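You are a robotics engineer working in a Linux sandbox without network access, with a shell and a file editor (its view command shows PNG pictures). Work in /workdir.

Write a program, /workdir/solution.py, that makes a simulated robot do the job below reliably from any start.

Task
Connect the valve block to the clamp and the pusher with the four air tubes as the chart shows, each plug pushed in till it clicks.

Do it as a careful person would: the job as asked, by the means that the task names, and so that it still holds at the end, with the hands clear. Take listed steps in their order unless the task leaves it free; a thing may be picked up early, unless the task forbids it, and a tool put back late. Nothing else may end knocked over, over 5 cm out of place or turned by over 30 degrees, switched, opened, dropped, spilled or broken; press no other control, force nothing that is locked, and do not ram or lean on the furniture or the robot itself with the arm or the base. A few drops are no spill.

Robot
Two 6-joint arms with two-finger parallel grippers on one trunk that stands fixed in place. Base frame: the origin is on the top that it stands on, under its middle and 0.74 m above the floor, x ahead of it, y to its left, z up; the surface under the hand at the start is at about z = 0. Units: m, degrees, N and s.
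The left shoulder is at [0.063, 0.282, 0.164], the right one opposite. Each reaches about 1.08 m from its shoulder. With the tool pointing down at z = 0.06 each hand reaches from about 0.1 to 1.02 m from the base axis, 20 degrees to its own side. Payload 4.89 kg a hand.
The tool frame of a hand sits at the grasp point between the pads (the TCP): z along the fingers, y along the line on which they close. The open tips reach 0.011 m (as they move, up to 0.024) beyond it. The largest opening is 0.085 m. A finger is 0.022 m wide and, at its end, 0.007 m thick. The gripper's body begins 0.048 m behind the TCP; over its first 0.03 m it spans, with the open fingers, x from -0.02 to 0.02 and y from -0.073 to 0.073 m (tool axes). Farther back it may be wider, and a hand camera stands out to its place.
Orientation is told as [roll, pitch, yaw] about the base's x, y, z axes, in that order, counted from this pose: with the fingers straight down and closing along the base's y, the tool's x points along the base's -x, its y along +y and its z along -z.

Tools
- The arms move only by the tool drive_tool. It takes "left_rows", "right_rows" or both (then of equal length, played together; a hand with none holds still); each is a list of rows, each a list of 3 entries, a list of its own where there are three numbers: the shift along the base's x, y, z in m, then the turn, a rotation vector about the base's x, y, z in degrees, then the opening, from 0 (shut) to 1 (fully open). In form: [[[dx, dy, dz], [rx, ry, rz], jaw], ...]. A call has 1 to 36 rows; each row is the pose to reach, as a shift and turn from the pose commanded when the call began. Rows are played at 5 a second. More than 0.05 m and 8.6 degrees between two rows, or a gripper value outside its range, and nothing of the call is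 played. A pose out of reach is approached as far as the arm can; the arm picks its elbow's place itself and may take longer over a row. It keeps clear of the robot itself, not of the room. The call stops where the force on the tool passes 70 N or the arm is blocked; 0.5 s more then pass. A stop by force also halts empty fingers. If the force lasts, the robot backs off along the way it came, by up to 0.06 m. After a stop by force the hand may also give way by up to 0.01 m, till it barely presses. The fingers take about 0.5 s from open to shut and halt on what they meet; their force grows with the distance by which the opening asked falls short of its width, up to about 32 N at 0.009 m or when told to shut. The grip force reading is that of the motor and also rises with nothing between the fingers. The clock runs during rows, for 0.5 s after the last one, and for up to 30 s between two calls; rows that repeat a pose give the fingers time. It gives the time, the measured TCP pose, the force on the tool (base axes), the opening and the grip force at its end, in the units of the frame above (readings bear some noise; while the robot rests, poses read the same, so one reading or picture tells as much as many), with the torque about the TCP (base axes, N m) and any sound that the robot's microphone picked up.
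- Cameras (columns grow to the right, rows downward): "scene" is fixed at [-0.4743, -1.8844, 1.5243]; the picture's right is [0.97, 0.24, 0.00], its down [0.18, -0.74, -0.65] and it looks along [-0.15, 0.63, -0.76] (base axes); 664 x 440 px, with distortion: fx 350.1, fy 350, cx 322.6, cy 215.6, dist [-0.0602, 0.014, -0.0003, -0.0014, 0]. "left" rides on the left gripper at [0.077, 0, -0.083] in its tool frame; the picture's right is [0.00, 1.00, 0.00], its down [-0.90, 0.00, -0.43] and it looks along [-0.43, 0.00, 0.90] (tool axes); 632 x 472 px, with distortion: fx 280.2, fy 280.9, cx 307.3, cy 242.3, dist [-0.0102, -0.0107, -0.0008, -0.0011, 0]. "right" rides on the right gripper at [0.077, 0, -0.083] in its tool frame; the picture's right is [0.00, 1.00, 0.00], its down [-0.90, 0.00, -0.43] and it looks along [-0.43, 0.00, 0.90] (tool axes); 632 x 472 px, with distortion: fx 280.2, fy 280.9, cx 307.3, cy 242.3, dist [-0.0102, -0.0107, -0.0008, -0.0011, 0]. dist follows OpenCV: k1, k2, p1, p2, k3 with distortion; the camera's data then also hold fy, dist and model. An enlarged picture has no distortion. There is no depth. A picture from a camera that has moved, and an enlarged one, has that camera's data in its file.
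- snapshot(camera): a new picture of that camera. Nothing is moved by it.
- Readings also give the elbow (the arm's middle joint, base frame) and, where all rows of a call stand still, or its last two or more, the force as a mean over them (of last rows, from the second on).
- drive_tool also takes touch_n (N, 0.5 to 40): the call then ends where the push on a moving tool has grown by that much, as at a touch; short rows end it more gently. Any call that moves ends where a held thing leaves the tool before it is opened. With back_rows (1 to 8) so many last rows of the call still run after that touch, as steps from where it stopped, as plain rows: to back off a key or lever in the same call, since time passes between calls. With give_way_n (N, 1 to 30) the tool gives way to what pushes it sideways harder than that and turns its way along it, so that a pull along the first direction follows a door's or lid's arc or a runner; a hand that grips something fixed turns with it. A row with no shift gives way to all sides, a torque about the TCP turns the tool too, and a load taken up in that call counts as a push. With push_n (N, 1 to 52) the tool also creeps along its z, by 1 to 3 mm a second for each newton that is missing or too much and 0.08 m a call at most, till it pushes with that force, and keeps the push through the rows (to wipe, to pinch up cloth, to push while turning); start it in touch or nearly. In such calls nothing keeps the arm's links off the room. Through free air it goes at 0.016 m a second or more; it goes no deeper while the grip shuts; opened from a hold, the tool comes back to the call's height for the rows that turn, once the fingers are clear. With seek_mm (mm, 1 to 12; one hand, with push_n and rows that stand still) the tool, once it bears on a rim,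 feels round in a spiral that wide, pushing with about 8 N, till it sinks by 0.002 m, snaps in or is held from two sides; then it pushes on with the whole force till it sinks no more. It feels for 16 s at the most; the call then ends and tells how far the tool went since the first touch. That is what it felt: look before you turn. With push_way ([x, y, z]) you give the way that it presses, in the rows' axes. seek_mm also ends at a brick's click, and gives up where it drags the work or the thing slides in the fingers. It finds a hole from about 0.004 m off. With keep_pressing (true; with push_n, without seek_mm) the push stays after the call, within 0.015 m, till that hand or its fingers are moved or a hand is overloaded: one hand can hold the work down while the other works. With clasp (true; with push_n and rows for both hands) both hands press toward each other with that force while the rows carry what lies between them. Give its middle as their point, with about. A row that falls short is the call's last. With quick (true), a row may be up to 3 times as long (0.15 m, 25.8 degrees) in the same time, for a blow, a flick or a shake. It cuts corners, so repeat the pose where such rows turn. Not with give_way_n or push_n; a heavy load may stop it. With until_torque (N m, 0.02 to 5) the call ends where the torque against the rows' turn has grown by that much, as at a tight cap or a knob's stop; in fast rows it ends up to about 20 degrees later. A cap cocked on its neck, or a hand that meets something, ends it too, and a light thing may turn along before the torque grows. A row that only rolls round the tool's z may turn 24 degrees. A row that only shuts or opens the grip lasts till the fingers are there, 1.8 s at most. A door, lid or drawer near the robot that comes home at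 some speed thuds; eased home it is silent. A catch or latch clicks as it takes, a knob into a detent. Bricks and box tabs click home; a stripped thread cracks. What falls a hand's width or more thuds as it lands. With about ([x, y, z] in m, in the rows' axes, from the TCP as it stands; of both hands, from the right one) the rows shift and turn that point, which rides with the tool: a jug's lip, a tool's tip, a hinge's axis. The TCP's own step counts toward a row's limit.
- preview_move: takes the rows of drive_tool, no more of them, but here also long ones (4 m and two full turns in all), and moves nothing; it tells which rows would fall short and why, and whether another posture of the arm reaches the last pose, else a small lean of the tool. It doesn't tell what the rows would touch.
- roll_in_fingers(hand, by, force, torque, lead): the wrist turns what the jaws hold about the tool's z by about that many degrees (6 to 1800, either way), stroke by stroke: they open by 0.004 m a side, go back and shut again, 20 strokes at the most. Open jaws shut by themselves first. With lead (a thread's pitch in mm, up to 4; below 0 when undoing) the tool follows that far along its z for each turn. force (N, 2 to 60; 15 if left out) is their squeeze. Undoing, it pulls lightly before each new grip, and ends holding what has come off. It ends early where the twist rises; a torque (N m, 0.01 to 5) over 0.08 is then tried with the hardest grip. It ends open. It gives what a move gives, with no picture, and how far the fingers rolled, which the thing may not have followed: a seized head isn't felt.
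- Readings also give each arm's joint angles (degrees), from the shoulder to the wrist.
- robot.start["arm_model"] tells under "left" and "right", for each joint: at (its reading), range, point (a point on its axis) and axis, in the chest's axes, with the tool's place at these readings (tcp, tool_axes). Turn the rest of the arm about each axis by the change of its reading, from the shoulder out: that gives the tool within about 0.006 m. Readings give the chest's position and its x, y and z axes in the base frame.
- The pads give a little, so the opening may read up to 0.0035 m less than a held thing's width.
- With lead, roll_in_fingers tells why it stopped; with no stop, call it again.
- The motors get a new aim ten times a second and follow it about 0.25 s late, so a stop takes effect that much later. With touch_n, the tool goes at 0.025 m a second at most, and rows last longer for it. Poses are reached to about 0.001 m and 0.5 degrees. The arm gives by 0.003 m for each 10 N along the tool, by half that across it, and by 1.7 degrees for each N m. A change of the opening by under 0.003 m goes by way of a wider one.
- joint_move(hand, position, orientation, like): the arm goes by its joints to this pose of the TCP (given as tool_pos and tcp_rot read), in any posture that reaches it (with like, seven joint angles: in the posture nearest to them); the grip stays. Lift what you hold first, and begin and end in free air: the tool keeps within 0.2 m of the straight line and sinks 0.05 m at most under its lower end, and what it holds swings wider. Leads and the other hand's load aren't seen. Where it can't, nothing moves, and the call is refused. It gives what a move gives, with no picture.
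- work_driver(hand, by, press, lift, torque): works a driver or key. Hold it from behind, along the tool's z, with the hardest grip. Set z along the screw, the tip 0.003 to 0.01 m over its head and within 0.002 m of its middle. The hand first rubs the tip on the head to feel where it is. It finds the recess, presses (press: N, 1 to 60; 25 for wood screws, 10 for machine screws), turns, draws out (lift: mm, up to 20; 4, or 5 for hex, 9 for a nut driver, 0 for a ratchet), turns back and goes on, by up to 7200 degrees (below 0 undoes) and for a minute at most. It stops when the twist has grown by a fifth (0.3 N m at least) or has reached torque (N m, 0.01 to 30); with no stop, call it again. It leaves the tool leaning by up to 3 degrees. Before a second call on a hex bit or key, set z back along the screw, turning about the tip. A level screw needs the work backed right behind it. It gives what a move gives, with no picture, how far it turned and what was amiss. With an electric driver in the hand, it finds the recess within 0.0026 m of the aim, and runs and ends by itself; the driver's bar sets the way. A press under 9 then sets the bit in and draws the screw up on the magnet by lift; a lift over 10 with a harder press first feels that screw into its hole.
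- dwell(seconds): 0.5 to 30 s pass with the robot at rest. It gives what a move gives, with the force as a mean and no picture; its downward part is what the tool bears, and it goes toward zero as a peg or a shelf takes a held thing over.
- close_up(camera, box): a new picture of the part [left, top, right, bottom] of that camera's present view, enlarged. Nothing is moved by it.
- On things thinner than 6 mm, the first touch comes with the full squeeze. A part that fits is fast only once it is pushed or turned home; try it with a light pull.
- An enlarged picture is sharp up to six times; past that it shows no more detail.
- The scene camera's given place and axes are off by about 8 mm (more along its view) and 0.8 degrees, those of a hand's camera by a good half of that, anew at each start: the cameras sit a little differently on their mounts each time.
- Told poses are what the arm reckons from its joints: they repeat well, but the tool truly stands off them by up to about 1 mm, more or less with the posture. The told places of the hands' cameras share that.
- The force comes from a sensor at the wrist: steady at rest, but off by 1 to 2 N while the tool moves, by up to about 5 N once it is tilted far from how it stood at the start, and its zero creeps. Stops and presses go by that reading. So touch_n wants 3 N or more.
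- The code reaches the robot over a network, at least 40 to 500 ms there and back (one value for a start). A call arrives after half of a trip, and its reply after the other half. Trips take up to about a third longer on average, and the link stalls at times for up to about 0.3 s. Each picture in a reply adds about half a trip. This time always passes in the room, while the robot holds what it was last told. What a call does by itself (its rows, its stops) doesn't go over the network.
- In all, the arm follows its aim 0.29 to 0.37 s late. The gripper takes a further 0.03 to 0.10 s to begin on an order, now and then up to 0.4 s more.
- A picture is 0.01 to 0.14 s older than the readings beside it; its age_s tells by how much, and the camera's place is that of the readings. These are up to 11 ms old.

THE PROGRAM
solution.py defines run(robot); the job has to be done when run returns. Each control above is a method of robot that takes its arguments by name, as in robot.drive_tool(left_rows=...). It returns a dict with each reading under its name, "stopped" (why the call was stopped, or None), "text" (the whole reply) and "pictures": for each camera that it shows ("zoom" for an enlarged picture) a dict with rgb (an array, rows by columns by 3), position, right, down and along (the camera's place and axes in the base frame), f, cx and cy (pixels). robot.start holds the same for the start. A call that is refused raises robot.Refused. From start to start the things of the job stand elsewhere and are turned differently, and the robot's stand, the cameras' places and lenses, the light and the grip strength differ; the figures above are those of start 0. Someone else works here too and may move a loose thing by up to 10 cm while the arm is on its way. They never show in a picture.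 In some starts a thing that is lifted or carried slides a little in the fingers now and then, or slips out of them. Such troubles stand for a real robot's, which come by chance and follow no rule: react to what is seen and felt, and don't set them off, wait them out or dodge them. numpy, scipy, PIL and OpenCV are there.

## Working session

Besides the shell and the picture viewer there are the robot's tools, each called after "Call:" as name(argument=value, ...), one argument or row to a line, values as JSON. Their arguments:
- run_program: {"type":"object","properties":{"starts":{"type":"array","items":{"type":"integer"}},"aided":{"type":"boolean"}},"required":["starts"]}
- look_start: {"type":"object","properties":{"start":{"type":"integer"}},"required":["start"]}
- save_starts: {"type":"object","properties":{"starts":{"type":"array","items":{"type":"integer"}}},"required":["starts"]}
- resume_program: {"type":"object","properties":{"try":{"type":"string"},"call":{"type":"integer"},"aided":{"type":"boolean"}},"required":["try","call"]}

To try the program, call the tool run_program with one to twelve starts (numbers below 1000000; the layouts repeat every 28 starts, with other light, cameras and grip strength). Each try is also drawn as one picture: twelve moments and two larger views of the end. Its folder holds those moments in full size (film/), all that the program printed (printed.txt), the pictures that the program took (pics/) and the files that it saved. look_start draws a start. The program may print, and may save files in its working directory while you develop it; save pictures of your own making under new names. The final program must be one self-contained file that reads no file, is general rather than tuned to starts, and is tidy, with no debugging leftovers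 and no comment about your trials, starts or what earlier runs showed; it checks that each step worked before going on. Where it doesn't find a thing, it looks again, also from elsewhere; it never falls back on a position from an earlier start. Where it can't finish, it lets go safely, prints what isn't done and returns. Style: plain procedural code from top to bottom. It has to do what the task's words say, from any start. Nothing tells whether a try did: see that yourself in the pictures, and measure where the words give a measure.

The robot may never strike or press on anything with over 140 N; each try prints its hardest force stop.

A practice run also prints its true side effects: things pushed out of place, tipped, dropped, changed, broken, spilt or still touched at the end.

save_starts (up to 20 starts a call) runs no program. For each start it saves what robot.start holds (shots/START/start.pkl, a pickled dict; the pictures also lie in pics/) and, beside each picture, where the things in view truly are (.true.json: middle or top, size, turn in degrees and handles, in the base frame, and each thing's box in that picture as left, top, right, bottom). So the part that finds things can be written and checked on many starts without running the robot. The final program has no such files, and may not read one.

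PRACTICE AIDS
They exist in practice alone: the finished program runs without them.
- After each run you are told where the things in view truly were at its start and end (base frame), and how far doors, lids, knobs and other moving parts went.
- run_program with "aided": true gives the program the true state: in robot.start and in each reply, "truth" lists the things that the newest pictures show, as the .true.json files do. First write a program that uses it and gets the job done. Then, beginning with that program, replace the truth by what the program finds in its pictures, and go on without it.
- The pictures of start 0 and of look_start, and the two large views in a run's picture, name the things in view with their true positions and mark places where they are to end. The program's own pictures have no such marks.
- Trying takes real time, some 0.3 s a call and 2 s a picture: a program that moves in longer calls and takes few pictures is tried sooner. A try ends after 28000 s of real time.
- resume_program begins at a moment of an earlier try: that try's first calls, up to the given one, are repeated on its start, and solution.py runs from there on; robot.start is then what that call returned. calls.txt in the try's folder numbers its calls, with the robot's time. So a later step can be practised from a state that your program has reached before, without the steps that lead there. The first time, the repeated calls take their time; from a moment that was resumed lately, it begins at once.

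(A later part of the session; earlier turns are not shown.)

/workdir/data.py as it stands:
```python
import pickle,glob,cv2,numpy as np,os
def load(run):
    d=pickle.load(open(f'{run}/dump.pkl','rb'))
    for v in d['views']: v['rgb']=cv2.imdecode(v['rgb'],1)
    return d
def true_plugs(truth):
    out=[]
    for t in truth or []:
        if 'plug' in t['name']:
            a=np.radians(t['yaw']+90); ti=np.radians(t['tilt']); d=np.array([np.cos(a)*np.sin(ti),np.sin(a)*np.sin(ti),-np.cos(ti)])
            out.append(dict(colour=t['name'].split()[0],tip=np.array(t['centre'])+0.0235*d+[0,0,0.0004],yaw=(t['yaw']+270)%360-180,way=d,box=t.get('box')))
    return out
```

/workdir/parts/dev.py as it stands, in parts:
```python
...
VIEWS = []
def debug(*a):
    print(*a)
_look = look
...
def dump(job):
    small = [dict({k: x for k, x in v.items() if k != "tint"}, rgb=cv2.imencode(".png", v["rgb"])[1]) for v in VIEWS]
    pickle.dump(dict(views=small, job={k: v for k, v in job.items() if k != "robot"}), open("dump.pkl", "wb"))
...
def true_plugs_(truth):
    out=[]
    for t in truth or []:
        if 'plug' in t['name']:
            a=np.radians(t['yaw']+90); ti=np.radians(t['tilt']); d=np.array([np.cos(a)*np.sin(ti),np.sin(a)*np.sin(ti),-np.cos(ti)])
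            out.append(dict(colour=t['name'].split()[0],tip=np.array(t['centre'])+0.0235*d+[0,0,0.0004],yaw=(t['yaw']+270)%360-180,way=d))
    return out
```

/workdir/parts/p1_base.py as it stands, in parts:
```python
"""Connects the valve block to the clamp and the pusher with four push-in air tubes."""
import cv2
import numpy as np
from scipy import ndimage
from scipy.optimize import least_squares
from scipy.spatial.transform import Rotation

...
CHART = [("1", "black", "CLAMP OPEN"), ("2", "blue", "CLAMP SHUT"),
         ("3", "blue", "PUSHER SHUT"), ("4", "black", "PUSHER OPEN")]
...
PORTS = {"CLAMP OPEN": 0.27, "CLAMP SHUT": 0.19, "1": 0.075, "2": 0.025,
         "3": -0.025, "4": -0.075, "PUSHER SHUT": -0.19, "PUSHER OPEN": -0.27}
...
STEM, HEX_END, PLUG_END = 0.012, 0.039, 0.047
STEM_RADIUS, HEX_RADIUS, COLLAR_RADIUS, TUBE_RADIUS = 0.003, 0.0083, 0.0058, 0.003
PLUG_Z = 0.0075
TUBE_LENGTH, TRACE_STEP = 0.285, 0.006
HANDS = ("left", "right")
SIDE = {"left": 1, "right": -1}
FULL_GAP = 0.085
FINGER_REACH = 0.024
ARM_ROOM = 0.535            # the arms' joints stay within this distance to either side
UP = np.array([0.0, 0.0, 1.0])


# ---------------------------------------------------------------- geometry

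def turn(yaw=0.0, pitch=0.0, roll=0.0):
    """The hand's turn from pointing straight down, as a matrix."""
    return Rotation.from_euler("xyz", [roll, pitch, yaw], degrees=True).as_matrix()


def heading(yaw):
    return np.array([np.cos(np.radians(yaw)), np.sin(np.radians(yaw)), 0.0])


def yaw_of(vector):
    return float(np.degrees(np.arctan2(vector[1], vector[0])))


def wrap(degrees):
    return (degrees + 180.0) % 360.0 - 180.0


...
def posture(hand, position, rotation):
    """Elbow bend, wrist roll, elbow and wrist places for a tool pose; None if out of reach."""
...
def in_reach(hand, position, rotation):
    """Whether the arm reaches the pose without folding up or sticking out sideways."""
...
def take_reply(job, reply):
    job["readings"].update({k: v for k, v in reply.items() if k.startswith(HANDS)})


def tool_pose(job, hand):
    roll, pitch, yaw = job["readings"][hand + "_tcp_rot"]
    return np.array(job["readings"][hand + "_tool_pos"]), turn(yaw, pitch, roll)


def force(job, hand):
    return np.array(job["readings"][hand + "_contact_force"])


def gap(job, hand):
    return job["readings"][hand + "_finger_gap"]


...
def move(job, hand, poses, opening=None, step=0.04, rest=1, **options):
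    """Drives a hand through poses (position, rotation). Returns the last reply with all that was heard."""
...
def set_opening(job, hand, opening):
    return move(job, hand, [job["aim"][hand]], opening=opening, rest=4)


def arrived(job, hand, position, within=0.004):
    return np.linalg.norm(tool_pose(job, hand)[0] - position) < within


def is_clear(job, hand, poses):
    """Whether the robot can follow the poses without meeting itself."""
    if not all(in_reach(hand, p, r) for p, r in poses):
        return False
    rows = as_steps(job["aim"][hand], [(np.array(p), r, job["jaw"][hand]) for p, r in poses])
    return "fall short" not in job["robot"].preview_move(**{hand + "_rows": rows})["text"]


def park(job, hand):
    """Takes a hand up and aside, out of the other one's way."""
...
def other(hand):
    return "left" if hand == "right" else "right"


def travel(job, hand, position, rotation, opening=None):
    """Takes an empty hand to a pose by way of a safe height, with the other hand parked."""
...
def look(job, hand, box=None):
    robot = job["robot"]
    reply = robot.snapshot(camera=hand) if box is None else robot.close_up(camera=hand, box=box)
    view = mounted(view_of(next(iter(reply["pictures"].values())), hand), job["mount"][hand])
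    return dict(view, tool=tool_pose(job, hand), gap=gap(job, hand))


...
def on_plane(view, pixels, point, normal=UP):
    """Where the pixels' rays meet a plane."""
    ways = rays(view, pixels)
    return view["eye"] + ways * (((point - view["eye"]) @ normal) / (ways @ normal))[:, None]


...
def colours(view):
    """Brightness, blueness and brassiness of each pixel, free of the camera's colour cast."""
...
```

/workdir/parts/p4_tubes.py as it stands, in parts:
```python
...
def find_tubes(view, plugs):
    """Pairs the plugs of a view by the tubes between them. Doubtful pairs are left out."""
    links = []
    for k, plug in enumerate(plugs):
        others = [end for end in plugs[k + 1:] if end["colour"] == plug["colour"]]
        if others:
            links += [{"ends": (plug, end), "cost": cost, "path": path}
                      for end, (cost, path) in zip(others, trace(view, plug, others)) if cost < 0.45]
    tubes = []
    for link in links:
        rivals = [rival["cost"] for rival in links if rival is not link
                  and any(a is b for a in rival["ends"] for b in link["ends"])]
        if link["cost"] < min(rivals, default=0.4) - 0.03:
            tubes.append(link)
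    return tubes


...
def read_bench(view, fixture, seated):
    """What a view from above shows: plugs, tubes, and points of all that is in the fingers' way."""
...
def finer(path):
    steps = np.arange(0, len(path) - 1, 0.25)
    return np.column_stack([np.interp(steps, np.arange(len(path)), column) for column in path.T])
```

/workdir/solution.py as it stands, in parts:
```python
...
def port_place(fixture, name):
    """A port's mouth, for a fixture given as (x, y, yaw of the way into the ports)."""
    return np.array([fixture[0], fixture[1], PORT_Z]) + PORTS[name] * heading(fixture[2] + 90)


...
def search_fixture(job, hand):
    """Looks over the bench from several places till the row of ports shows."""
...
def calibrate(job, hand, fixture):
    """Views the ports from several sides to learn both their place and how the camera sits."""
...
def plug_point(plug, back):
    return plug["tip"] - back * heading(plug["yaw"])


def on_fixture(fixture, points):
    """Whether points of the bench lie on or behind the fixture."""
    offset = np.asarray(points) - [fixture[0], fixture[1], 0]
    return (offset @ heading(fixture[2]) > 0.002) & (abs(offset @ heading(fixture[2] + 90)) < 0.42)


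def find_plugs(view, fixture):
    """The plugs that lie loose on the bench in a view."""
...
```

View /workdir/tmp/m.png

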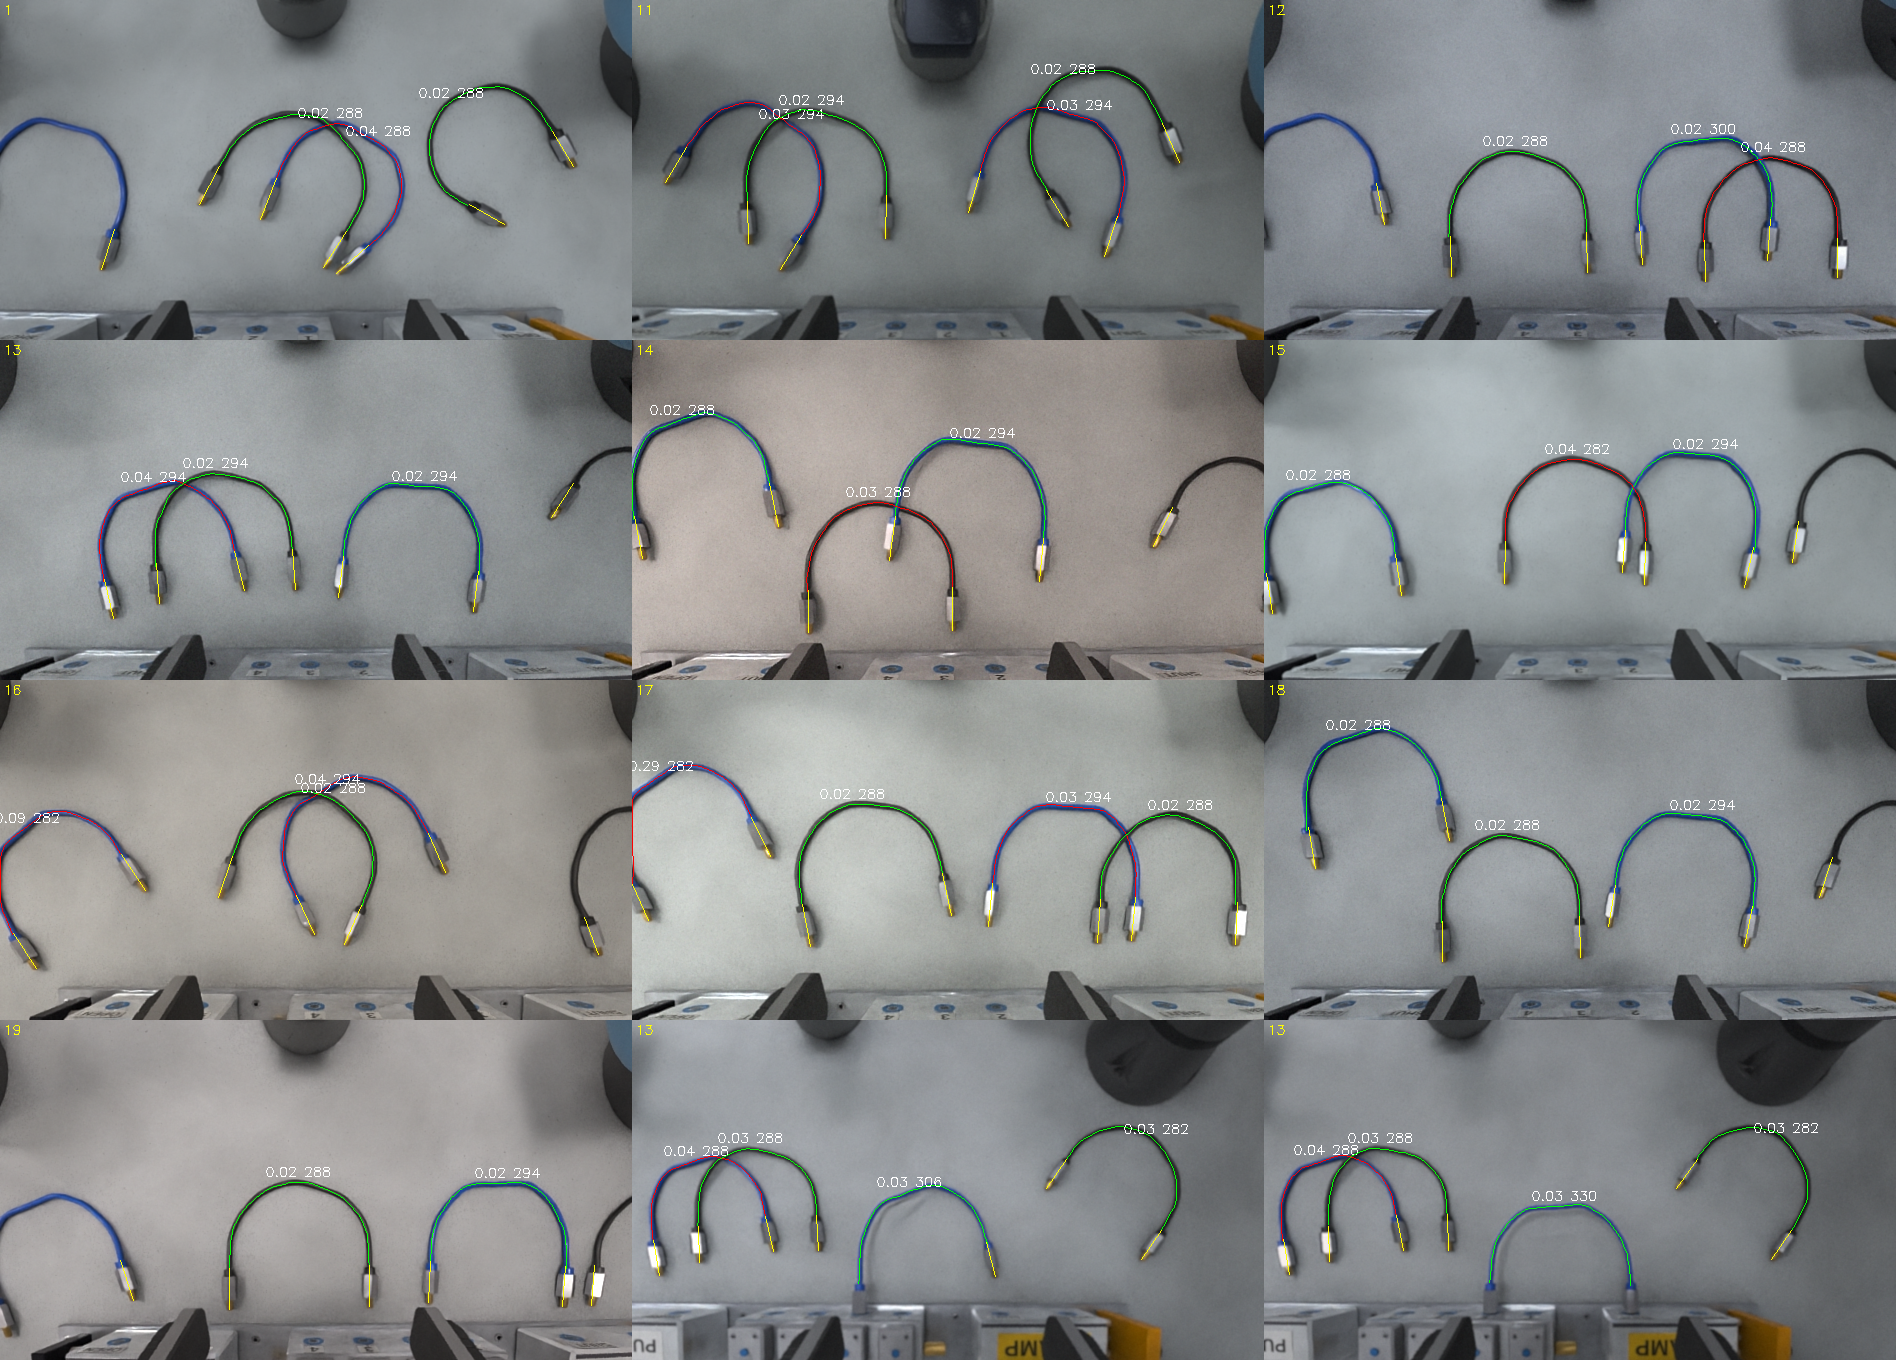

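```bash
cd /workdir && python3 - <<'E'
s=open('parts/p4_tubes.py').read()
s=s.replace("if cost < 0.45]","if cost < 0.3]").replace("default=0.4) - 0.03","default=0.2) - 0.03")
open('parts/p4_tubes.py','w').write(s)
s=open('parts/p1_base.py').read()
s=s.replace("UP = np.array([0.0, 0.0, 1.0])\n","""UP = np.array([0.0, 0.0, 1.0])

GRIP_BACK = 0.030           # the middle of the pads behind a held plug's tip
GRIP_Z, HOVER_Z, CARRY_Z = 0.0252, 0.085, 0.097
HELD_TIP = np.array([GRIP_BACK, 0.0, -0.0167])
""")
s=s.replace("FINGER_REACH = 0.024\n","")
open('parts/p1_base.py','w').write(s)
E
cat > parts/p5_plan.py <<'E'
# ---------------------------------------------------------------- choosing the next move

def can_stand(hand, position, yaw, pitch=0.0):
    """Whether a hand reaches a pose with the wrist in range and the arm clear of the trunk."""
    rotation = turn(yaw, pitch)
    if not in_reach(hand, position, rotation) or abs(wrap(yaw) - posture(hand, position, rotation)["swing"]) > 165:
        return False
    hub = position + 0.2 * rotation[:, 2]
    across = 0.42 - SIDE[hand] * hub[1]
    return np.hypot(position[0], position[1]) > 0.15 and (across < 0.36 or hub[0] - 0.06 > 0.25 * across)


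def grip_place(point, pitch=0.0):
    """The tool's place at which the fingertips all but touch the bench round a point."""
    lean = np.radians(abs(pitch))
    return np.array([point[0], point[1], GRIP_Z * np.cos(lean) + 0.011 * np.sin(lean)])


def can_grip(hand, fixture, point, yaw, pitch=0.0):
    """Whether a hand can come down on a point of the bench without meeting the fixture."""
    outline = np.array([[x, side * y, z] for side in (-1, 1) for x, y, z in
                        [(0.03, 0.058, 0.05), (-0.03, 0.058, 0.05), (0.04, 0.04, 0.09), (-0.105, 0.03, 0.08)]])
    position = grip_place(point, pitch)
    return (not on_fixture(fixture, position + outline @ turn(yaw, pitch).T).any()
            and can_stand(hand, position, yaw, pitch) and can_stand(hand, position + 0.06 * UP, yaw, pitch))


def can_plug(job, hand, port):
    fixture = job["fixture"][hand]
    position = port_place(fixture, port) - turn(fixture[2]) @ (HELD_TIP + [0.02, 0, 0])
    return can_stand(hand, position, fixture[2])


def room(things, point, yaw, opening):
    """How far the open fingers stay from other things as they come down round a point."""
    offset = (things - point) @ turn(yaw)
    half_width = opening / 2 + 0.008 + 0.3 * things[:, 2]
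    return np.maximum(abs(offset[:, 0]) - 0.011, abs(offset[:, 1]) - half_width).min(initial=0.03)


def without(things, line, within):
    return things[cKDTree(line).query(things)[0] > within]


def path_from(tube, plug):
    return tube["path"] if plug is tube["ends"][0] else tube["path"][::-1]


def plug_handle(bench, tube, plug):
    """Where to take a plug, and the things that are in the way there."""
    own = np.vstack([[plug_point(plug, back) for back in np.linspace(0, PLUG_END, 25)], finer(path_from(tube, plug)[:8])])
    things = without(bench["things"], own, 0.0115)
    point = plug_point(plug, GRIP_BACK)
    opening = 0.032 if room(things, point, plug["yaw"], 0.032) > 0.003 else 0.025
    return {"plug": plug, "point": point, "yaw": plug["yaw"], "opening": opening, "things": things, "slack": 0.0}


def tube_handles(bench, tube, plug):
    """Places along the tube by which its plug can be drawn elsewhere."""
    path = path_from(tube, plug)
    handles = []
    for k in range(5, 27, 3):
        if path[k, 2] < 0.012:
            things = without(bench["things"], finer(path[max(k - 8, 0):k + 9]), 0.008)
            yaw = yaw_of(path[k - 2] - path[k + 2])
            handles += [{"plug": None, "point": path[k], "yaw": wrap(yaw + flip), "opening": 0.022,
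                         "things": things, "slack": k * TRACE_STEP} for flip in (0, 180)]
    return handles


def goals_of(tube, ports):
    """Which loose plug of a tube goes to which port, such that the tube is not twisted."""
    first, second = tube["ends"]
    if "port" in first:
        return [(second, port) for port in ports if port != first["port"]]
    steps = np.diff(tube["path"], axis=0)
    curl = wrap(np.diff(np.degrees(np.arctan2(steps[:, 1], steps[:, 0])))).sum()
    first_is_left = curl > 0 if abs(curl) > 60 else first["tip"][1] > second["tip"][1]
    return list(zip((first, second), sorted(ports, key=PORTS.get, reverse=bool(first_is_left))))


def effort(job, hand, handle):
    """What speaks against taking a handle with a hand: little room, a change of hands, earlier misses."""
    misses = sum(np.linalg.norm(handle["point"] - point) < 0.012 for point in job["misses"])
    return (100 * max(0, 0.008 - room(handle["things"], handle["point"], handle["yaw"], handle["opening"]))
            + 0.15 * (hand != job["hand"]) + 2 * max(0, -SIDE[hand] * handle["point"][1] - 0.05) + 1.5 * misses)


def connections(job, bench, tube, ports):
    """The ways to take a plug of the tube straight to its port."""
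    moves = []
    for plug, port in goals_of(tube, ports):
        handle = plug_handle(bench, tube, plug)
        if room(handle["things"], handle["point"], handle["yaw"], handle["opening"]) < 0.001:
            continue
        rest = next(end for end in tube["ends"] if end is not plug)
        spread = (port_place(bench["fixture"], port) - plug_point(rest, PLUG_END))[1]
        spread *= 1 if port == max(ports, key=PORTS.get) else -1
        for hand in job["fixture"]:
            if can_grip(hand, bench["fixture"], handle["point"], handle["yaw"]) and can_plug(job, hand, port):
                cost = effort(job, hand, handle) + 6 * max(0, 0.16 - spread) + 3 * max(0, -SIDE[hand] * PORTS[port])
                moves.append(dict(handle, hand=hand, pitch=0.0, port=port, cost=cost))
    return moves


def better_places(job, bench, tube, plug, port):
    """Poses near a plug from which it could be taken to its port: (cost, shift, turn), best first."""
    handle = plug_handle(bench, tube, plug)
    rest = next(end for end in tube["ends"] if end is not plug)
    hands = [hand for hand in job["fixture"] if can_plug(job, hand, port)]
    places = []
    for dx, dy in itertools.product(np.arange(-0.16, 0.17, 0.02), repeat=2):
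        point = handle["point"] + [dx, dy, 0]
        stretch = np.linalg.norm(point - plug_point(rest, PLUG_END))
        if "port" in rest and stretch > 0.27:
            continue
        for swing in (0, -30, 30, -60, 60):
            yaw = plug["yaw"] + swing
            space = min(room(handle["things"], point, yaw, 0.032), 0.025)
            if space > 0.006:
                cost = 10 * np.hypot(dx, dy) + abs(swing) / 120 + abs(wrap(yaw)) / 400 - 40 * space
                places.append((cost + 10 * max(0, 0.1 - stretch), np.array([dx, dy, 0]), swing))
    places.sort(key=lambda place: place[0])
    margins = [0.015 * heading(way) for way in (0, 90, 180, 270)]
    usable = (place for place in places if any(
        all(can_grip(hand, bench["fixture"], handle["point"] + place[1] + margin, plug["yaw"] + place[2])
            for margin in margins) for hand in hands))
    return list(itertools.islice(usable, 60))


def shifts(job, bench, tube, ports):
    """The ways to lay a plug that can't be taken to its port in a better place."""
    moves = []
    for plug, port in goals_of(tube, ports):
        places = better_places(job, bench, tube, plug, port)
        pivot = plug_point(plug, GRIP_BACK)
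        for handle in [plug_handle(bench, tube, plug)] + tube_handles(bench, tube, plug):
            if room(handle["things"], handle["point"], handle["yaw"], handle["opening"]) < 0.001:
                continue
            for hand, pitch in itertools.product(job["fixture"], (0, 20, -20)):
                if not can_grip(hand, bench["fixture"], handle["point"], handle["yaw"], pitch):
                    continue
                for cost, shift, swing in places:
                    point = pivot + shift + turn(swing) @ (handle["point"] - pivot)
                    yaw = handle["yaw"] + swing
                    if (abs(yaw) < 180 and room(handle["things"], point, yaw, handle["opening"]) > 0.001
                            and can_grip(hand, bench["fixture"], point, yaw, pitch)):
                        cost += 3 + effort(job, hand, handle) + 12 * handle["slack"] + abs(pitch) / 40 + abs(yaw) / 400
                        moves.append(dict(handle, hand=hand, pitch=pitch, port=None, to=(point, yaw), cost=cost))
                        break
    return moves


def choose_move(job, bench, tube, ports):
    """The best move that the robot confirms it can make; None if there is none."""
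    moves = connections(job, bench, tube, ports)
    if min((move["cost"] for move in moves), default=9) > 2.5:
        moves += shifts(job, bench, tube, ports)
    for _ in range(2):
        for step in sorted(moves, key=lambda step: step["cost"])[:10]:
            hand, rotation = step["hand"], turn(step["yaw"], step["pitch"])
            park(job, other(hand))
            position = grip_place(step["point"], step["pitch"])
            poses = [(position + 0.11 * UP, rotation), (position, rotation)]
            if step["port"] is None:
                poses.append((grip_place(step["to"][0], step["pitch"]), turn(step["to"][1], step["pitch"])))
            if is_clear(job, hand, poses):
                return step
        moves = shifts(job, bench, tube, ports)
    return None


E
cat > parts/p6_act.py <<'E'
# ---------------------------------------------------------------- handling the plugs

def rise(job, hand, height=0.14):
    position, rotation = job["aim"][hand]
    move(job, hand, [([position[0], position[1], max(position[2], height)], rotation)], step=0.025, rest=0)


def let_go(job, hand):
    set_opening(job, hand, gap(job, hand) + 0.012)
    rise(job, hand)


def take(job, step):
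    """Grips the plug or the tube that a move begins with. Returns whether it is in the fingers."""
    hand, point, yaw, plug = step["hand"], step["point"], step["yaw"], step["plug"]
    if not travel(job, hand, [point[0], point[1], HOVER_Z], turn(yaw, step["pitch"]), step["opening"]):
        return False
    if plug is not None:
        seen = [p for p in find_plugs(look(job, hand), job["fixture"][hand]) if p["colour"] == plug["colour"]
                and np.linalg.norm(p["tip"] - plug["tip"]) < 0.011 and abs(wrap(p["yaw"] - yaw)) < 20]
        debug("  hover", [(p["tip"] - plug["tip"], p["yaw"] - yaw) for p in seen])
        if not seen:
            return False
        point, yaw = plug_point(seen[0], GRIP_BACK), seen[0]["yaw"]
    rotation = turn(yaw, step["pitch"])
    position = grip_place(point, step["pitch"])
    if plug is not None:
        position[:2] += ((position[2] - PLUG_Z) * rotation[:, 2] / rotation[2, 2])[:2]
    move(job, hand, [([position[0], position[1], 0.075], rotation), (position, rotation)], step=0.02, touch_n=6)
    if not arrived(job, hand, position, 0.003):
        debug("  not down", tool_pose(job, hand)[0] - position)
        return False
    set_opening(job, hand, 0.0 if plug is not None else 0.001)
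    debug("  gap", gap(job, hand))
    return 0.0135 < gap(job, hand) < 0.019 if plug is not None else 0.003 < gap(job, hand) < 0.009


def carry(job, hand, poses):
    """Moves what a hand holds. Returns whether it got there with the thing still in its fingers."""
    width = gap(job, hand)
    reply = move(job, hand, poses, step=0.02, rest=2)
    debug("  carried", reply["stopped"], gap(job, hand), force(job, hand), reply["heard"])
    return not reply["stopped"] and gap(job, hand) > width - 0.003


def set_down(job, hand, point, yaw, pitch, height):
    """Lays what a hand holds on the bench and lets go."""
    here, facing = job["aim"][hand]
    position, rotation = grip_place(point, pitch), turn(yaw, pitch)
    if carry(job, hand, [([here[0], here[1], height], facing), ([position[0], position[1], height], rotation)]):
        move(job, hand, [(position + 0.001 * UP, rotation)], step=0.02, touch_n=5)
    let_go(job, hand)


def held_tip(job, hand, reach):
    """Where the held plug's tip is, given how far it reaches out of the fingers; None if it doesn't show."""
    position, rotation = tool_pose(job, hand)
    view = look(job, hand, [227, 250, 387, 410])
    rows, columns = np.mgrid[:view["rgb"].shape[0], :view["rgb"].shape[1]]
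    way = rotation[:, 0]
    spots = on_plane(view, np.column_stack([columns.ravel(), rows.ravel()]), position + reach * way, way)
    offset = ((spots - position) @ rotation).reshape(rows.shape + (3,))
    between = (abs(offset[..., 1]) < 0.006) & (abs(offset[..., 2] - HELD_TIP[2]) < 0.016)
    brass = cv2.GaussianBlur(colours(view)["brass"], (0, 0), 1.5) * between
    _, labels, stats, _ = cv2.connectedComponentsWithStats((brass > max(0.1, 0.5 * brass.max())).astype(np.uint8))
    if len(stats) < 2 or stats[1:, 4].max() < 150:
        return None
    stem = offset[labels == 1 + np.argmax(stats[1:, 4])]
    return position + rotation @ [reach, stem[:, 1].mean(), np.percentile(stem[:, 2], 99.5) - STEM_RADIUS]


def push_home(job, hand, start):
    """Pushes the held plug into the port from where its tip is at the mouth. Returns (latched, depth)."""
    rotation = job["aim"][hand][1]
    way = rotation[:, 0]
    reply = move(job, hand, [(start - 0.004 * way, rotation), (start + 0.006 * way, rotation)], step=0.003, touch_n=10)
    depth = (tool_pose(job, hand)[0] - start) @ way
    heard = reply["heard"]
    debug("  in", reply["stopped"], depth, force(job, hand), heard)
    if reply["stopped"] and depth < 0.003 and "snap" not in heard:
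        return False, depth
    reply = move(job, hand, [(start + 0.019 * way, rotation)], step=0.002, rest=2, touch_n=17)
    depth = (tool_pose(job, hand)[0] - start) @ way
    heard += reply["heard"]
    debug("  home", reply["stopped"], depth, force(job, hand), heard)
    move(job, hand, [(start + (depth - 0.0005) * way, rotation)], step=0.003, rest=2)
    if "snap" in heard:
        return True, depth
    reply = move(job, hand, [(start + (depth - 0.008) * way, rotation)], step=0.001, touch_n=9)
    debug("  pull", reply["stopped"], (tool_pose(job, hand)[0] - start) @ way, force(job, hand))
    return bool(reply["stopped"]) and gap(job, hand) > 0.0135, depth


def plug_in(job, hand, port):
    """Brings the held plug to a port and pushes it in till it clicks. Returns whether it did."""
    fixture = job["fixture"][hand]
    mouth, rotation, way = port_place(fixture, port), turn(fixture[2]), heading(fixture[2])
    here, facing = job["aim"][hand]
    ready = mouth - rotation @ HELD_TIP - 0.012 * way
    above = ready - 0.015 * way
    if not carry(job, hand, [([here[0], here[1], CARRY_Z], facing), ([above[0], above[1], CARRY_Z], rotation),
                             (ready, rotation)]):
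        return False
    reach = GRIP_BACK
    for _ in range(3):
        tip = held_tip(job, hand, reach)
        position = tool_pose(job, hand)[0]
        debug("  tip", None if tip is None else (tip - position) @ rotation * 1000, true_tip(job, hand))
        if tip is None or abs((tip - position)[2] - HELD_TIP[2]) > 0.007:
            return False
        start = job["aim"][hand][0] + mouth - tip
        latched, depth = push_home(job, hand, start)
        if latched:
            return True
        if depth < 0.007:
            reach -= depth
        if not carry(job, hand, [(start + (min(depth, 0) - 0.008) * way, rotation)]) or abs(reach - GRIP_BACK) > 0.006:
            return False
    return False


def make_move(job, step):
    """Carries out a move. The hand ends empty and up. Returns whether it went as planned."""
    hand = job["hand"] = step["hand"]
    if not take(job, step):
        if gap(job, hand) < step["opening"] - 0.003:
            set_opening(job, hand, step["opening"])
        rise(job, hand)
        return False
    if step["port"] is None:
        set_down(job, hand, *step["to"], step["pitch"], CARRY_Z if step["plug"] else 0.045)
        return True
    if plug_in(job, hand, step["port"]):
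        job["seated"][step["port"]] = step["plug"]["colour"]
        let_go(job, hand)
        return True
    if gap(job, hand) > 0.003:
        set_down(job, hand, step["point"], step["yaw"], 0.0, CARRY_Z)
    else:
        let_go(job, hand)
    return False


E
cat > parts/p7_run.py <<'E'
# ---------------------------------------------------------------- the job

def survey(job, left, back=0.03, height=0.27):
    """Looks down on the bench from a place before the fixture."""
    hand = job["hand"]
    fixture = job["fixture"][hand]
    position = np.array([fixture[0] - back, fixture[1] + left, height])
    travel(job, hand, position, turn(0, 24), FULL_GAP)
    return read_bench(look(job, hand), fixture, job["seated"])


def find_tube(job, row):
    """Finds the tube for a row of the chart, looking from several places. Returns (bench, tube)."""
    valve, colour, cylinder = row
    middle = (PORTS[valve] + PORTS[cylinder]) / 2
    begun = {valve, cylinder} & set(job["seated"])
    side = np.sign(middle)
    places = [(middle, 0.03, 0.27), (0.27 * side, 0.02, 0.31), (0.0, 0.06, 0.31), (middle, 0.08, 0.2),
              (-0.15 * side, 0.03, 0.3), (middle + 0.06 * side, 0.02, 0.38)]
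    for count, place in enumerate(places):
        bench = survey(job, *place)
        tubes = [tube for tube in bench["tubes"] if tube["ends"][0]["colour"] == colour
                 and {end["port"] for end in tube["ends"] if "port" in end} == begun]
        distances = [abs(tube["path"][:, 1].mean() - bench["fixture"][1] - middle) for tube in tubes]
        if tubes and (min(distances) < 0.3 or count >= 2):
            return bench, tubes[int(np.argmin(distances))]
        debug(" not found from", place, len(bench["loose"]), len(bench["tubes"]))
    return None, None


def connect(job, row, may_wait):
    """Connects one row of the chart. With may_wait it leaves a tube that lies under another for later."""
    ports = (row[0], row[2])
    job["misses"] = []
    for _ in range(16):
        bench, tube = find_tube(job, row)
        if tube is None or (may_wait and tube["covered"]):
            return False
        may_wait = False
        step = choose_move(job, bench, tube, ports)
        if step is None:
            debug(" no move")
            return False
        debug(" move", row, len(VIEWS) - 1, {k: step[k] for k in ("hand", "point", "yaw", "pitch", "opening", "slack", "port", "cost")}, step.get("to"))
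        if not make_move(job, step):
            job["misses"].append(step["point"])
        if all(port in job["seated"] for port in ports):
            return True
    return False


def run(robot):
    job = {"robot": robot, "readings": {}, "jaw": {hand: 1.0 for hand in HANDS}, "hand": "right",
           "mount": {hand: np.zeros(6) for hand in HANDS}, "fixture": {}, "seated": {}}
    take_reply(job, robot.start)
    job["aim"] = {hand: tool_pose(job, hand) for hand in HANDS}
    try:
        work(job)
    finally:
        dump(job)


def work(job):
    fixture = search_fixture(job, "right")
    for hand in ("left", "right"):
        calibrate(job, hand, fixture)
    waiting = [CHART[3], CHART[2], CHART[1], CHART[0]]
    for may_wait in (True, False, False):
        for row in list(waiting):
            if connect(job, row, may_wait):
                waiting.remove(row)
    for left in (0.14, -0.14):
        survey(job, left)
    for hand in HANDS:
        park(job, hand)
    print("Not connected:", waiting) if waiting else print("All four tubes are connected.")


E
python3 - <<'E'
s=open('/workdir/parts/p1_base.py').read()
s=s.replace('import cv2\n','import itertools\n\nimport cv2\n').replace("from scipy.spatial.transform","from scipy.spatial import cKDTree\nfrom scipy.spatial.transform")
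open('/workdir/parts/p1_base.py','w').write(s)
s=open('/workdir/parts/dev.py').read()
s=s.replace("""def debug(*a):
    print(*a)""","""def _fmt(x):
    if isinstance(x, (float, np.floating)): return "%.4g" % x
    if isinstance(x, np.ndarray): return "[" + " ".join("%.4g" % round(float(v), 4) for v in x.ravel()) + "]"
    if isinstance(x, dict): return "{" + ", ".join(f"{k}:{_fmt(v)}" for k, v in x.items()) + "}"
    if isinstance(x, (list, tuple)): return "(" + ", ".join(_fmt(v) for v in x) + ")"
    return str(x)
LOG = []
def debug(*a):
    LOG.append(" ".join(_fmt(x) for x in a))
    open("log.txt", "w").write("\\n".join(LOG) + "\\n")
def true_tip(job, hand):
    p, r = tool_pose(job, hand)
    qs = true_plugs_(VIEWS[-1]["truth"])
    if not qs: return ""
    q = min(qs, key=lambda q: np.linalg.norm(q["tip"] - p - r @ HELD_TIP))
    return ((q["tip"] - p) @ r * 1000).round(1), np.degrees(np.arcsin(q["way"][2])).round(0)""")
s=s.replace('if k != "tint"','if k != "materials"')
open('/workdir/parts/dev.py','w').write(s)
E
cat > mk.sh <<'E'
cd /workdir; cat parts/p[0-9]_*.py parts/dev.py "$@" > solution.py; python3 -m pyflakes solution.py 2>/dev/null; python3 -c "import ast;ast.parse(open('/workdir/solution.py').read())"
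E
sh mk.sh
cat > tmp/e4.py <<'E'
import sys,time; sys.path.insert(0,'.')
from data import *; from mont import mont; from build import lib,draw
g=lib(); globals().update(g)
np.set_printoptions(precision=3,suppress=True)
for s in (1,11,17):
    d=load(f'runs/011_start{s}'); job=dict(d['job'],hand='right',misses=[],seated={})
    v=d['views'][7]; b=read_bench(v,job['fixture']['right'],{})
    print(s,[(p,[h for h in HANDS if can_plug(job,h,p)]) for p in PORTS if len([h for h in HANDS if can_plug(job,h,p)])<2])
    for t in b['tubes']:
        row=min([r for r in CHART if r[1]==t['ends'][0]['colour']],key=lambda r:abs(PORTS[r[2]]+job['fixture']['right'][1]-t['path'][:,1].mean()))
        t0=time.time(); c=connections(job,b,t,(row[0],row[2])); t1=time.time(); sh=shifts(job,b,t,(row[0],row[2]))
        print(row,[(m['hand'],m['port'],round(float(m['cost']),2)) for m in c],len(sh),round(t1-t0,2),round(time.time()-t1,1))
        if sh: m=min(sh,key=lambda m:m['cost']); print('    ',m['hand'],m['point'],round(m['yaw']),m['slack'],m['pitch'],m['to'],m['cost'])
d=load('runs/012_start13'); job=d['job']
for n in (10,11,16,17):
    v=d['views'][n]; g['look']=lambda *a:v; g['tool_pose']=lambda *a:v['tool']
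    tip=held_tip(job,'left',0.03); p,r=v['tool']
    q=min(true_plugs(v['truth']),key=lambda q:np.linalg.norm(q['tip']-tip))
    print((tip-p)@r*1000,(q['tip']-p)@r*1000)
E
python3 tmp/e4.py
```

```text
1 []
('1', 'black', 'CLAMP OPEN') [('right', '1', 0.53)] 20 0.0 0.5
     right [0.239 0.202 0.007] 62 0.0 0 (array([0.239, 0.202, 0.007]), np.float64(61.77925519446535)) 2.612393178211475
('1', 'black', 'CLAMP OPEN') [('right', '1', 0.92), ('left', '1', 0.94)] 39 0.0 0.4
     right [ 0.204 -0.097  0.007] -31 0.0 0 (array([ 0.204, -0.097,  0.007]), np.float64(-30.509568576841446)) 2.1525478428842084
('2', 'blue', 'CLAMP SHUT') [('right', '2', 0.32), ('left', '2', 0.4)] 45 0.01 0.4
     right [ 0.218 -0.034  0.007] -22 0.0 0 (array([ 0.218, -0.034,  0.007]), np.float64(-22.016872617861054)) 2.1100843630893062
11 []
('1', 'black', 'CLAMP OPEN') [] 4 0.0 0.5
     right [0.143 0.106 0.003] 24 0.03 20 (array([0.183, 0.086, 0.003]), 23.988712838978557) 3.5894778903196096
('3', 'blue', 'PUSHER SHUT') [] 31 0.0 0.5
     right [ 0.194 -0.142  0.003] -26 0.03 0 (array([ 0.174, -0.122,  0.003]), -26.211086783516322) 3.0616030036245854
('2', 'blue', 'CLAMP SHUT') [('left', '2', 0.15)] 8 0.0 0.5
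     left [0.163 0.04  0.007] -16 0.0 0 (array([0.183, 0.04 , 0.007]), np.float64(-15.868130969030517)) 2.4293406548451513
('4', 'black', 'PUSHER OPEN') [('right', '4', 0.24), ('left', '4', 0.63)] 21 0.0 0.4
     right [ 0.191 -0.059  0.007] -1 0.0 0 (array([ 0.191, -0.059,  0.007]), np.float64(-1.2210210690843724)) 2.006105105345423
17 []
('4', 'black', 'PUSHER OPEN') [('right', '4', 0.33), ('left', '4', 0.7), ('right', 'PUSHER OPEN', 0.0), ('left', 'PUSHER OPEN', 1.15)] 150 0.0 0.4
     right [ 0.319 -0.147  0.007] 9 0.0 0 (array([ 0.319, -0.147,  0.007]), np.float64(9.103104845631265)) 2.0455155242281573
('2', 'blue', 'CLAMP SHUT') [('right', '2', 0.09), ('left', '2', 0.15), ('right', 'CLAMP SHUT', 1.13), ('left', 'CLAMP SHUT', 0.38)] 80 0.0 0.3
     right [0.299 0.058 0.007] -6 0.0 0 (array([0.299, 0.078, 0.007]), np.float64(-6.294532712472574)) 2.246862060393468
('1', 'black', 'CLAMP OPEN') [] 29 0.0 0.3
     left [0.271 0.182 0.003] -13 0.03 0 (array([0.271, 0.142, 0.003]), -13.013454269340656) 2.9488043404867215
[ 30.      1.132 -18.78 ] [ 31.455   1.153 -18.298]
[ 30.      1.367 -18.811] [ 31.438  -0.031 -17.81 ]
[ 30.      1.295 -18.727] [ 30.8     0.741 -17.606]
[ 30.      1.017 -18.719] [ 31.399  -0.25  -17.101]
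```

```bash
cd /workdir && python3 - <<'E'
s=open('parts/p5_plan.py').read()
s=s.replace('''    misses = sum(np.linalg.norm(handle["point"] - point) < 0.012 for point in job["misses"])
''','').replace("+ 1.5 * misses)","+ 1.5 * misses(job, handle))")
s=s.replace('''def effort(job''','''def misses(job, handle):
    return sum(np.linalg.norm(handle["point"] - point) < 0.012 for point in job["misses"])


def effort(job''')
s=s.replace('''        if room(handle["things"], handle["point"], handle["yaw"], handle["opening"]) < 0.001:
            continue
        rest =''','''        if room(handle["things"], handle["point"], handle["yaw"], handle["opening"]) < 0.001 or misses(job, handle) > 2:
            continue
        rest =''')
s=s.replace('''        if "port" in rest and stretch > 0.27:''','''        if np.hypot(dx, dy) < 0.01 or ("port" in rest and stretch > 0.27):''')
s=s.replace('''    moves = connections(job, bench, tube, ports)
    if min((move["cost"] for move in moves), default=9) > 2.5:
        moves += shifts(job, bench, tube, ports)
    for _ in range(2):
        for step in sorted(moves, key=lambda step: step["cost"])[:10]:
''','''    for kind in (connections, shifts):
        for step in sorted(kind(job, bench, tube, ports), key=lambda step: step["cost"])[:12]:
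''').replace('''        moves = shifts(job, bench, tube, ports)
    return None''','''    return None''').replace("cost += 3 + effort","cost += effort")
open('parts/p5_plan.py','w').write(s)
s=open('parts/p6_act.py').read()
s=s.replace("99.5) - STEM_RADIUS])","99.5) - 0.0018])")
open('parts/p6_act.py','w').write(s)
s=open('parts/p1_base.py').read()
s=s.replace("-0.0167])","-0.0172])")
open('parts/p1_base.py','w').write(s)
E
sh mk.sh; cat > tmp/e5.py <<'E'
import sys,time; sys.path.insert(0,'.')
from data import *; from mont import mont; from build import lib,draw
g=lib(); globals().update(g)
d=load(f'runs/011_start11'); job=dict(d['job'],hand='right',misses=[],seated={})
v=d['views'][7]; b=read_bench(v,job['fixture']['right'],{})
t=b['tubes'][1]
for p,port in goals_of(t,('3','PUSHER SHUT')):
    h=plug_handle(b,t,p); print(port,h['point'],h['yaw'],room(h['things'],h['point'],h['yaw'],h['opening']),[can_grip(x,b['fixture'],h['point'],h['yaw']) for x in HANDS],b['fixture'])
E
python3 tmp/e5.py
```

```text
PUSHER SHUT [ 0.13433215 -0.29188854  0.0075    ] -35.21933535977388 -0.005506490643362547 [np.False_, False] [ 0.30452923 -0.01863739  0.07285407]
3 [ 0.23199313 -0.16428465  0.0075    ] -33.60304621235343 -0.009457176958334573 [np.True_, np.True_] [ 0.30452923 -0.01863739  0.07285407]
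```

Call:
run_program(
  starts=[13,0,11],
  aided=true,
)

```text
start 13: the program crashed; ended at 28 s after 32 calls; force stops 0; side effects: none; picture: runs/013_start13/film.png
truly, at the start (base frame, m): blue tube plug middle [0.318, 0.043, 0.007], turned -97.0 degrees; blue tube plug middle [0.336, 0.202, 0.007], turned -97.0 degrees; blue air tube middle [0.246, -0.171, 0.003]; blue tube plug middle [0.342, -0.231, 0.007], turned -78.0 degrees; blue tube plug middle [0.31, -0.076, 0.007], turned -77.0 degrees; black air tube middle [0.212, 0.415, 0.003]; black tube plug middle [0.324, 0.433, 0.007], turned -126.0 degrees; black tube plug middle [0.324, -0.173, 0.008], turned -86.0 degrees; black tube plug middle [0.309, -0.013, 0.007], turned -85.0 degrees; tubing chart middle [0.645, -0.033, 0.133], turned -95.0 degrees; parts bin middle [0.65, -0.45, 0.063], turned -93.0 degrees
truly, at the end (base frame, m): blue air tube middle [0.246, 0.131, 0.003]; blue tube plug middle [0.318, 0.043, 0.007], turned -97.0 degrees; blue air tube middle [0.246, -0.171, 0.003]; blue tube plug middle [0.342, -0.231, 0.007], turned -78.0 degrees; blue tube plug middle [0.31, -0.076, 0.007], turned -77.0 degrees; black air tube middle [0.212, 0.415, 0.003]; black air tube middle [0.236, -0.099, 0.006]; black tube plug middle [0.324, -0.173, 0.008], turned -86.0 degrees; black tube plug middle [0.309, -0.013, 0.007], turned -85.0 degrees; tubing chart middle [0.645, -0.033, 0.133], turned -95.0 degrees
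Traceback (most recent call last):
  File "solution.py", line 995, in run
    work(job)
    ~~~~^^^^^
  File "solution.py", line 1007, in work
    if connect(job, row, may_wait):
       ~~~~~~~^^^^^^^^^^^^^^^^^^^^
  File "solution.py", line 973, in connect
    bench, tube = find_tube(job, row)
                  ~~~~~~~~~^^^^^^^^^^
  File "solution.py", line 958, in find_tube
    bench = survey(job, *place)
  File "solution.py", line 943, in survey
    fixture = job["fixture"][hand]
              ~~~~~~~~~~~~~~^^^^^^
KeyError: 'right'

start 0: the program crashed; ended at 32 s after 32 calls; force stops 0; side effects: none; picture: runs/013_start0/film.png
truly, at the start (base frame, m): blue air tube middle [0.222, -0.033, 0.006]; blue tube plug middle [0.328, -0.067, 0.007], turned -62.0 degrees; blue tube plug middle [0.263, 0.073, 0.007], turned -66.0 degrees; blue air tube middle [0.194, -0.249, 0.003]; blue tube plug middle [0.247, -0.35, 0.007], turned -108.0 degrees; blue tube plug middle [0.296, -0.198, 0.007], turned -108.0 degrees; black air tube middle [0.214, 0.389, 0.003]; black tube plug middle [0.279, 0.296, 0.007], turned -101.0 degrees; black air tube middle [0.233, -0.06, 0.003]; black tube plug middle [0.305, -0.145, 0.007], turned -93.0 degrees; black tube plug middle [0.322, 0.009, 0.007], turned -97.0 degrees; tubing chart middle [0.66, 0.028, 0.133], turned -87.0 degrees
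truly, at the end (base frame, m): blue air tube middle [0.222, -0.033, 0.006]; blue tube plug middle [0.328, -0.067, 0.007], turned -62.0 degrees; blue tube plug middle [0.263, 0.073, 0.007], turned -66.0 degrees; blue air tube middle [0.194, -0.249, 0.003]; blue tube plug middle [0.247, -0.35, 0.007], turned -108.0 degrees; blue tube plug middle [0.296, -0.198, 0.007], turned -108.0 degrees; black air tube middle [0.233, -0.06, 0.003]; black tube plug middle [0.305, -0.145, 0.007], turned -93.0 degrees; black tube plug middle [0.322, 0.009, 0.007], turned -97.0 degrees; tubing chart middle [0.66, 0.028, 0.133], turned -87.0 degrees
Traceback (most recent call last):
  File "solution.py", line 995, in run
    work(job)
    ~~~~^^^^^
  File "solution.py", line 1007, in work
    if connect(job, row, may_wait):
       ~~~~~~~^^^^^^^^^^^^^^^^^^^^
  File "solution.py", line 973, in connect
    bench, tube = find_tube(job, row)
                  ~~~~~~~~~^^^^^^^^^^
  File "solution.py", line 958, in find_tube
    bench = survey(job, *place)
  File "solution.py", line 943, in survey
    fixture = job["fixture"][hand]
              ~~~~~~~~~~~~~~^^^^^^
KeyError: 'right'

start 11: the program ran to its end; ended at 594 s after 324 calls; force stops 0; side effects: none; picture: runs/013_start11/film.png
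truly, at the start (base frame, m): blue air tube middle [0.118, 0.138, 0.003]; blue tube plug middle [0.171, 0.037, 0.007], turned -106.0 degrees; blue tube plug middle [0.221, 0.192, 0.007], turned -106.0 degrees; blue air tube middle [0.122, -0.189, 0.003]; blue tube plug middle [0.239, -0.17, 0.007], turned -123.0 degrees; black air tube middle [0.081, 0.155, 0.006]; black tube plug middle [0.189, 0.132, 0.008], turned -58.0 degrees; black tube plug middle [0.116, 0.257, 0.007], turned -66.0 degrees; black air tube middle [0.121, -0.141, 0.006]; black tube plug middle [0.205, -0.218, 0.007], turned -88.0 degrees; black tube plug middle [0.199, -0.061, 0.007], turned -90.0 degrees; tubing chart middle [0.547, -0.108, 0.133], turned -86.0 degrees; parts bin middle [0.55, -0.5, 0.063], turned -93.0 degrees
truly, at the end (base frame, m): blue air tube middle [0.214, 0.087, 0.04]; blue tube plug middle [0.294, 0.005, 0.05], turned -90.0 degrees; blue tube plug middle [0.294, 0.17, 0.05], turned -90.0 degrees; blue air tube middle [0.214, -0.13, 0.048]; blue tube plug middle [0.295, -0.21, 0.05], turned -90.0 degrees; blue tube plug middle [0.294, -0.045, 0.05], turned -90.0 degrees; black air tube middle [0.196, 0.095, 0.025]; black tube plug middle [0.291, 0.055, 0.05], turned -89.0 degrees; black tube plug middle [0.27, 0.17, 0.008], turned -77.0 degrees; black air tube middle [0.23, -0.174, 0.047]; black tube plug middle [0.292, -0.289, 0.05], turned -93.0 degrees; black tube plug middle [0.293, -0.095, 0.05], turned -89.0 degrees
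Not connected: [('1', 'black', 'CLAMP OPEN')]
```

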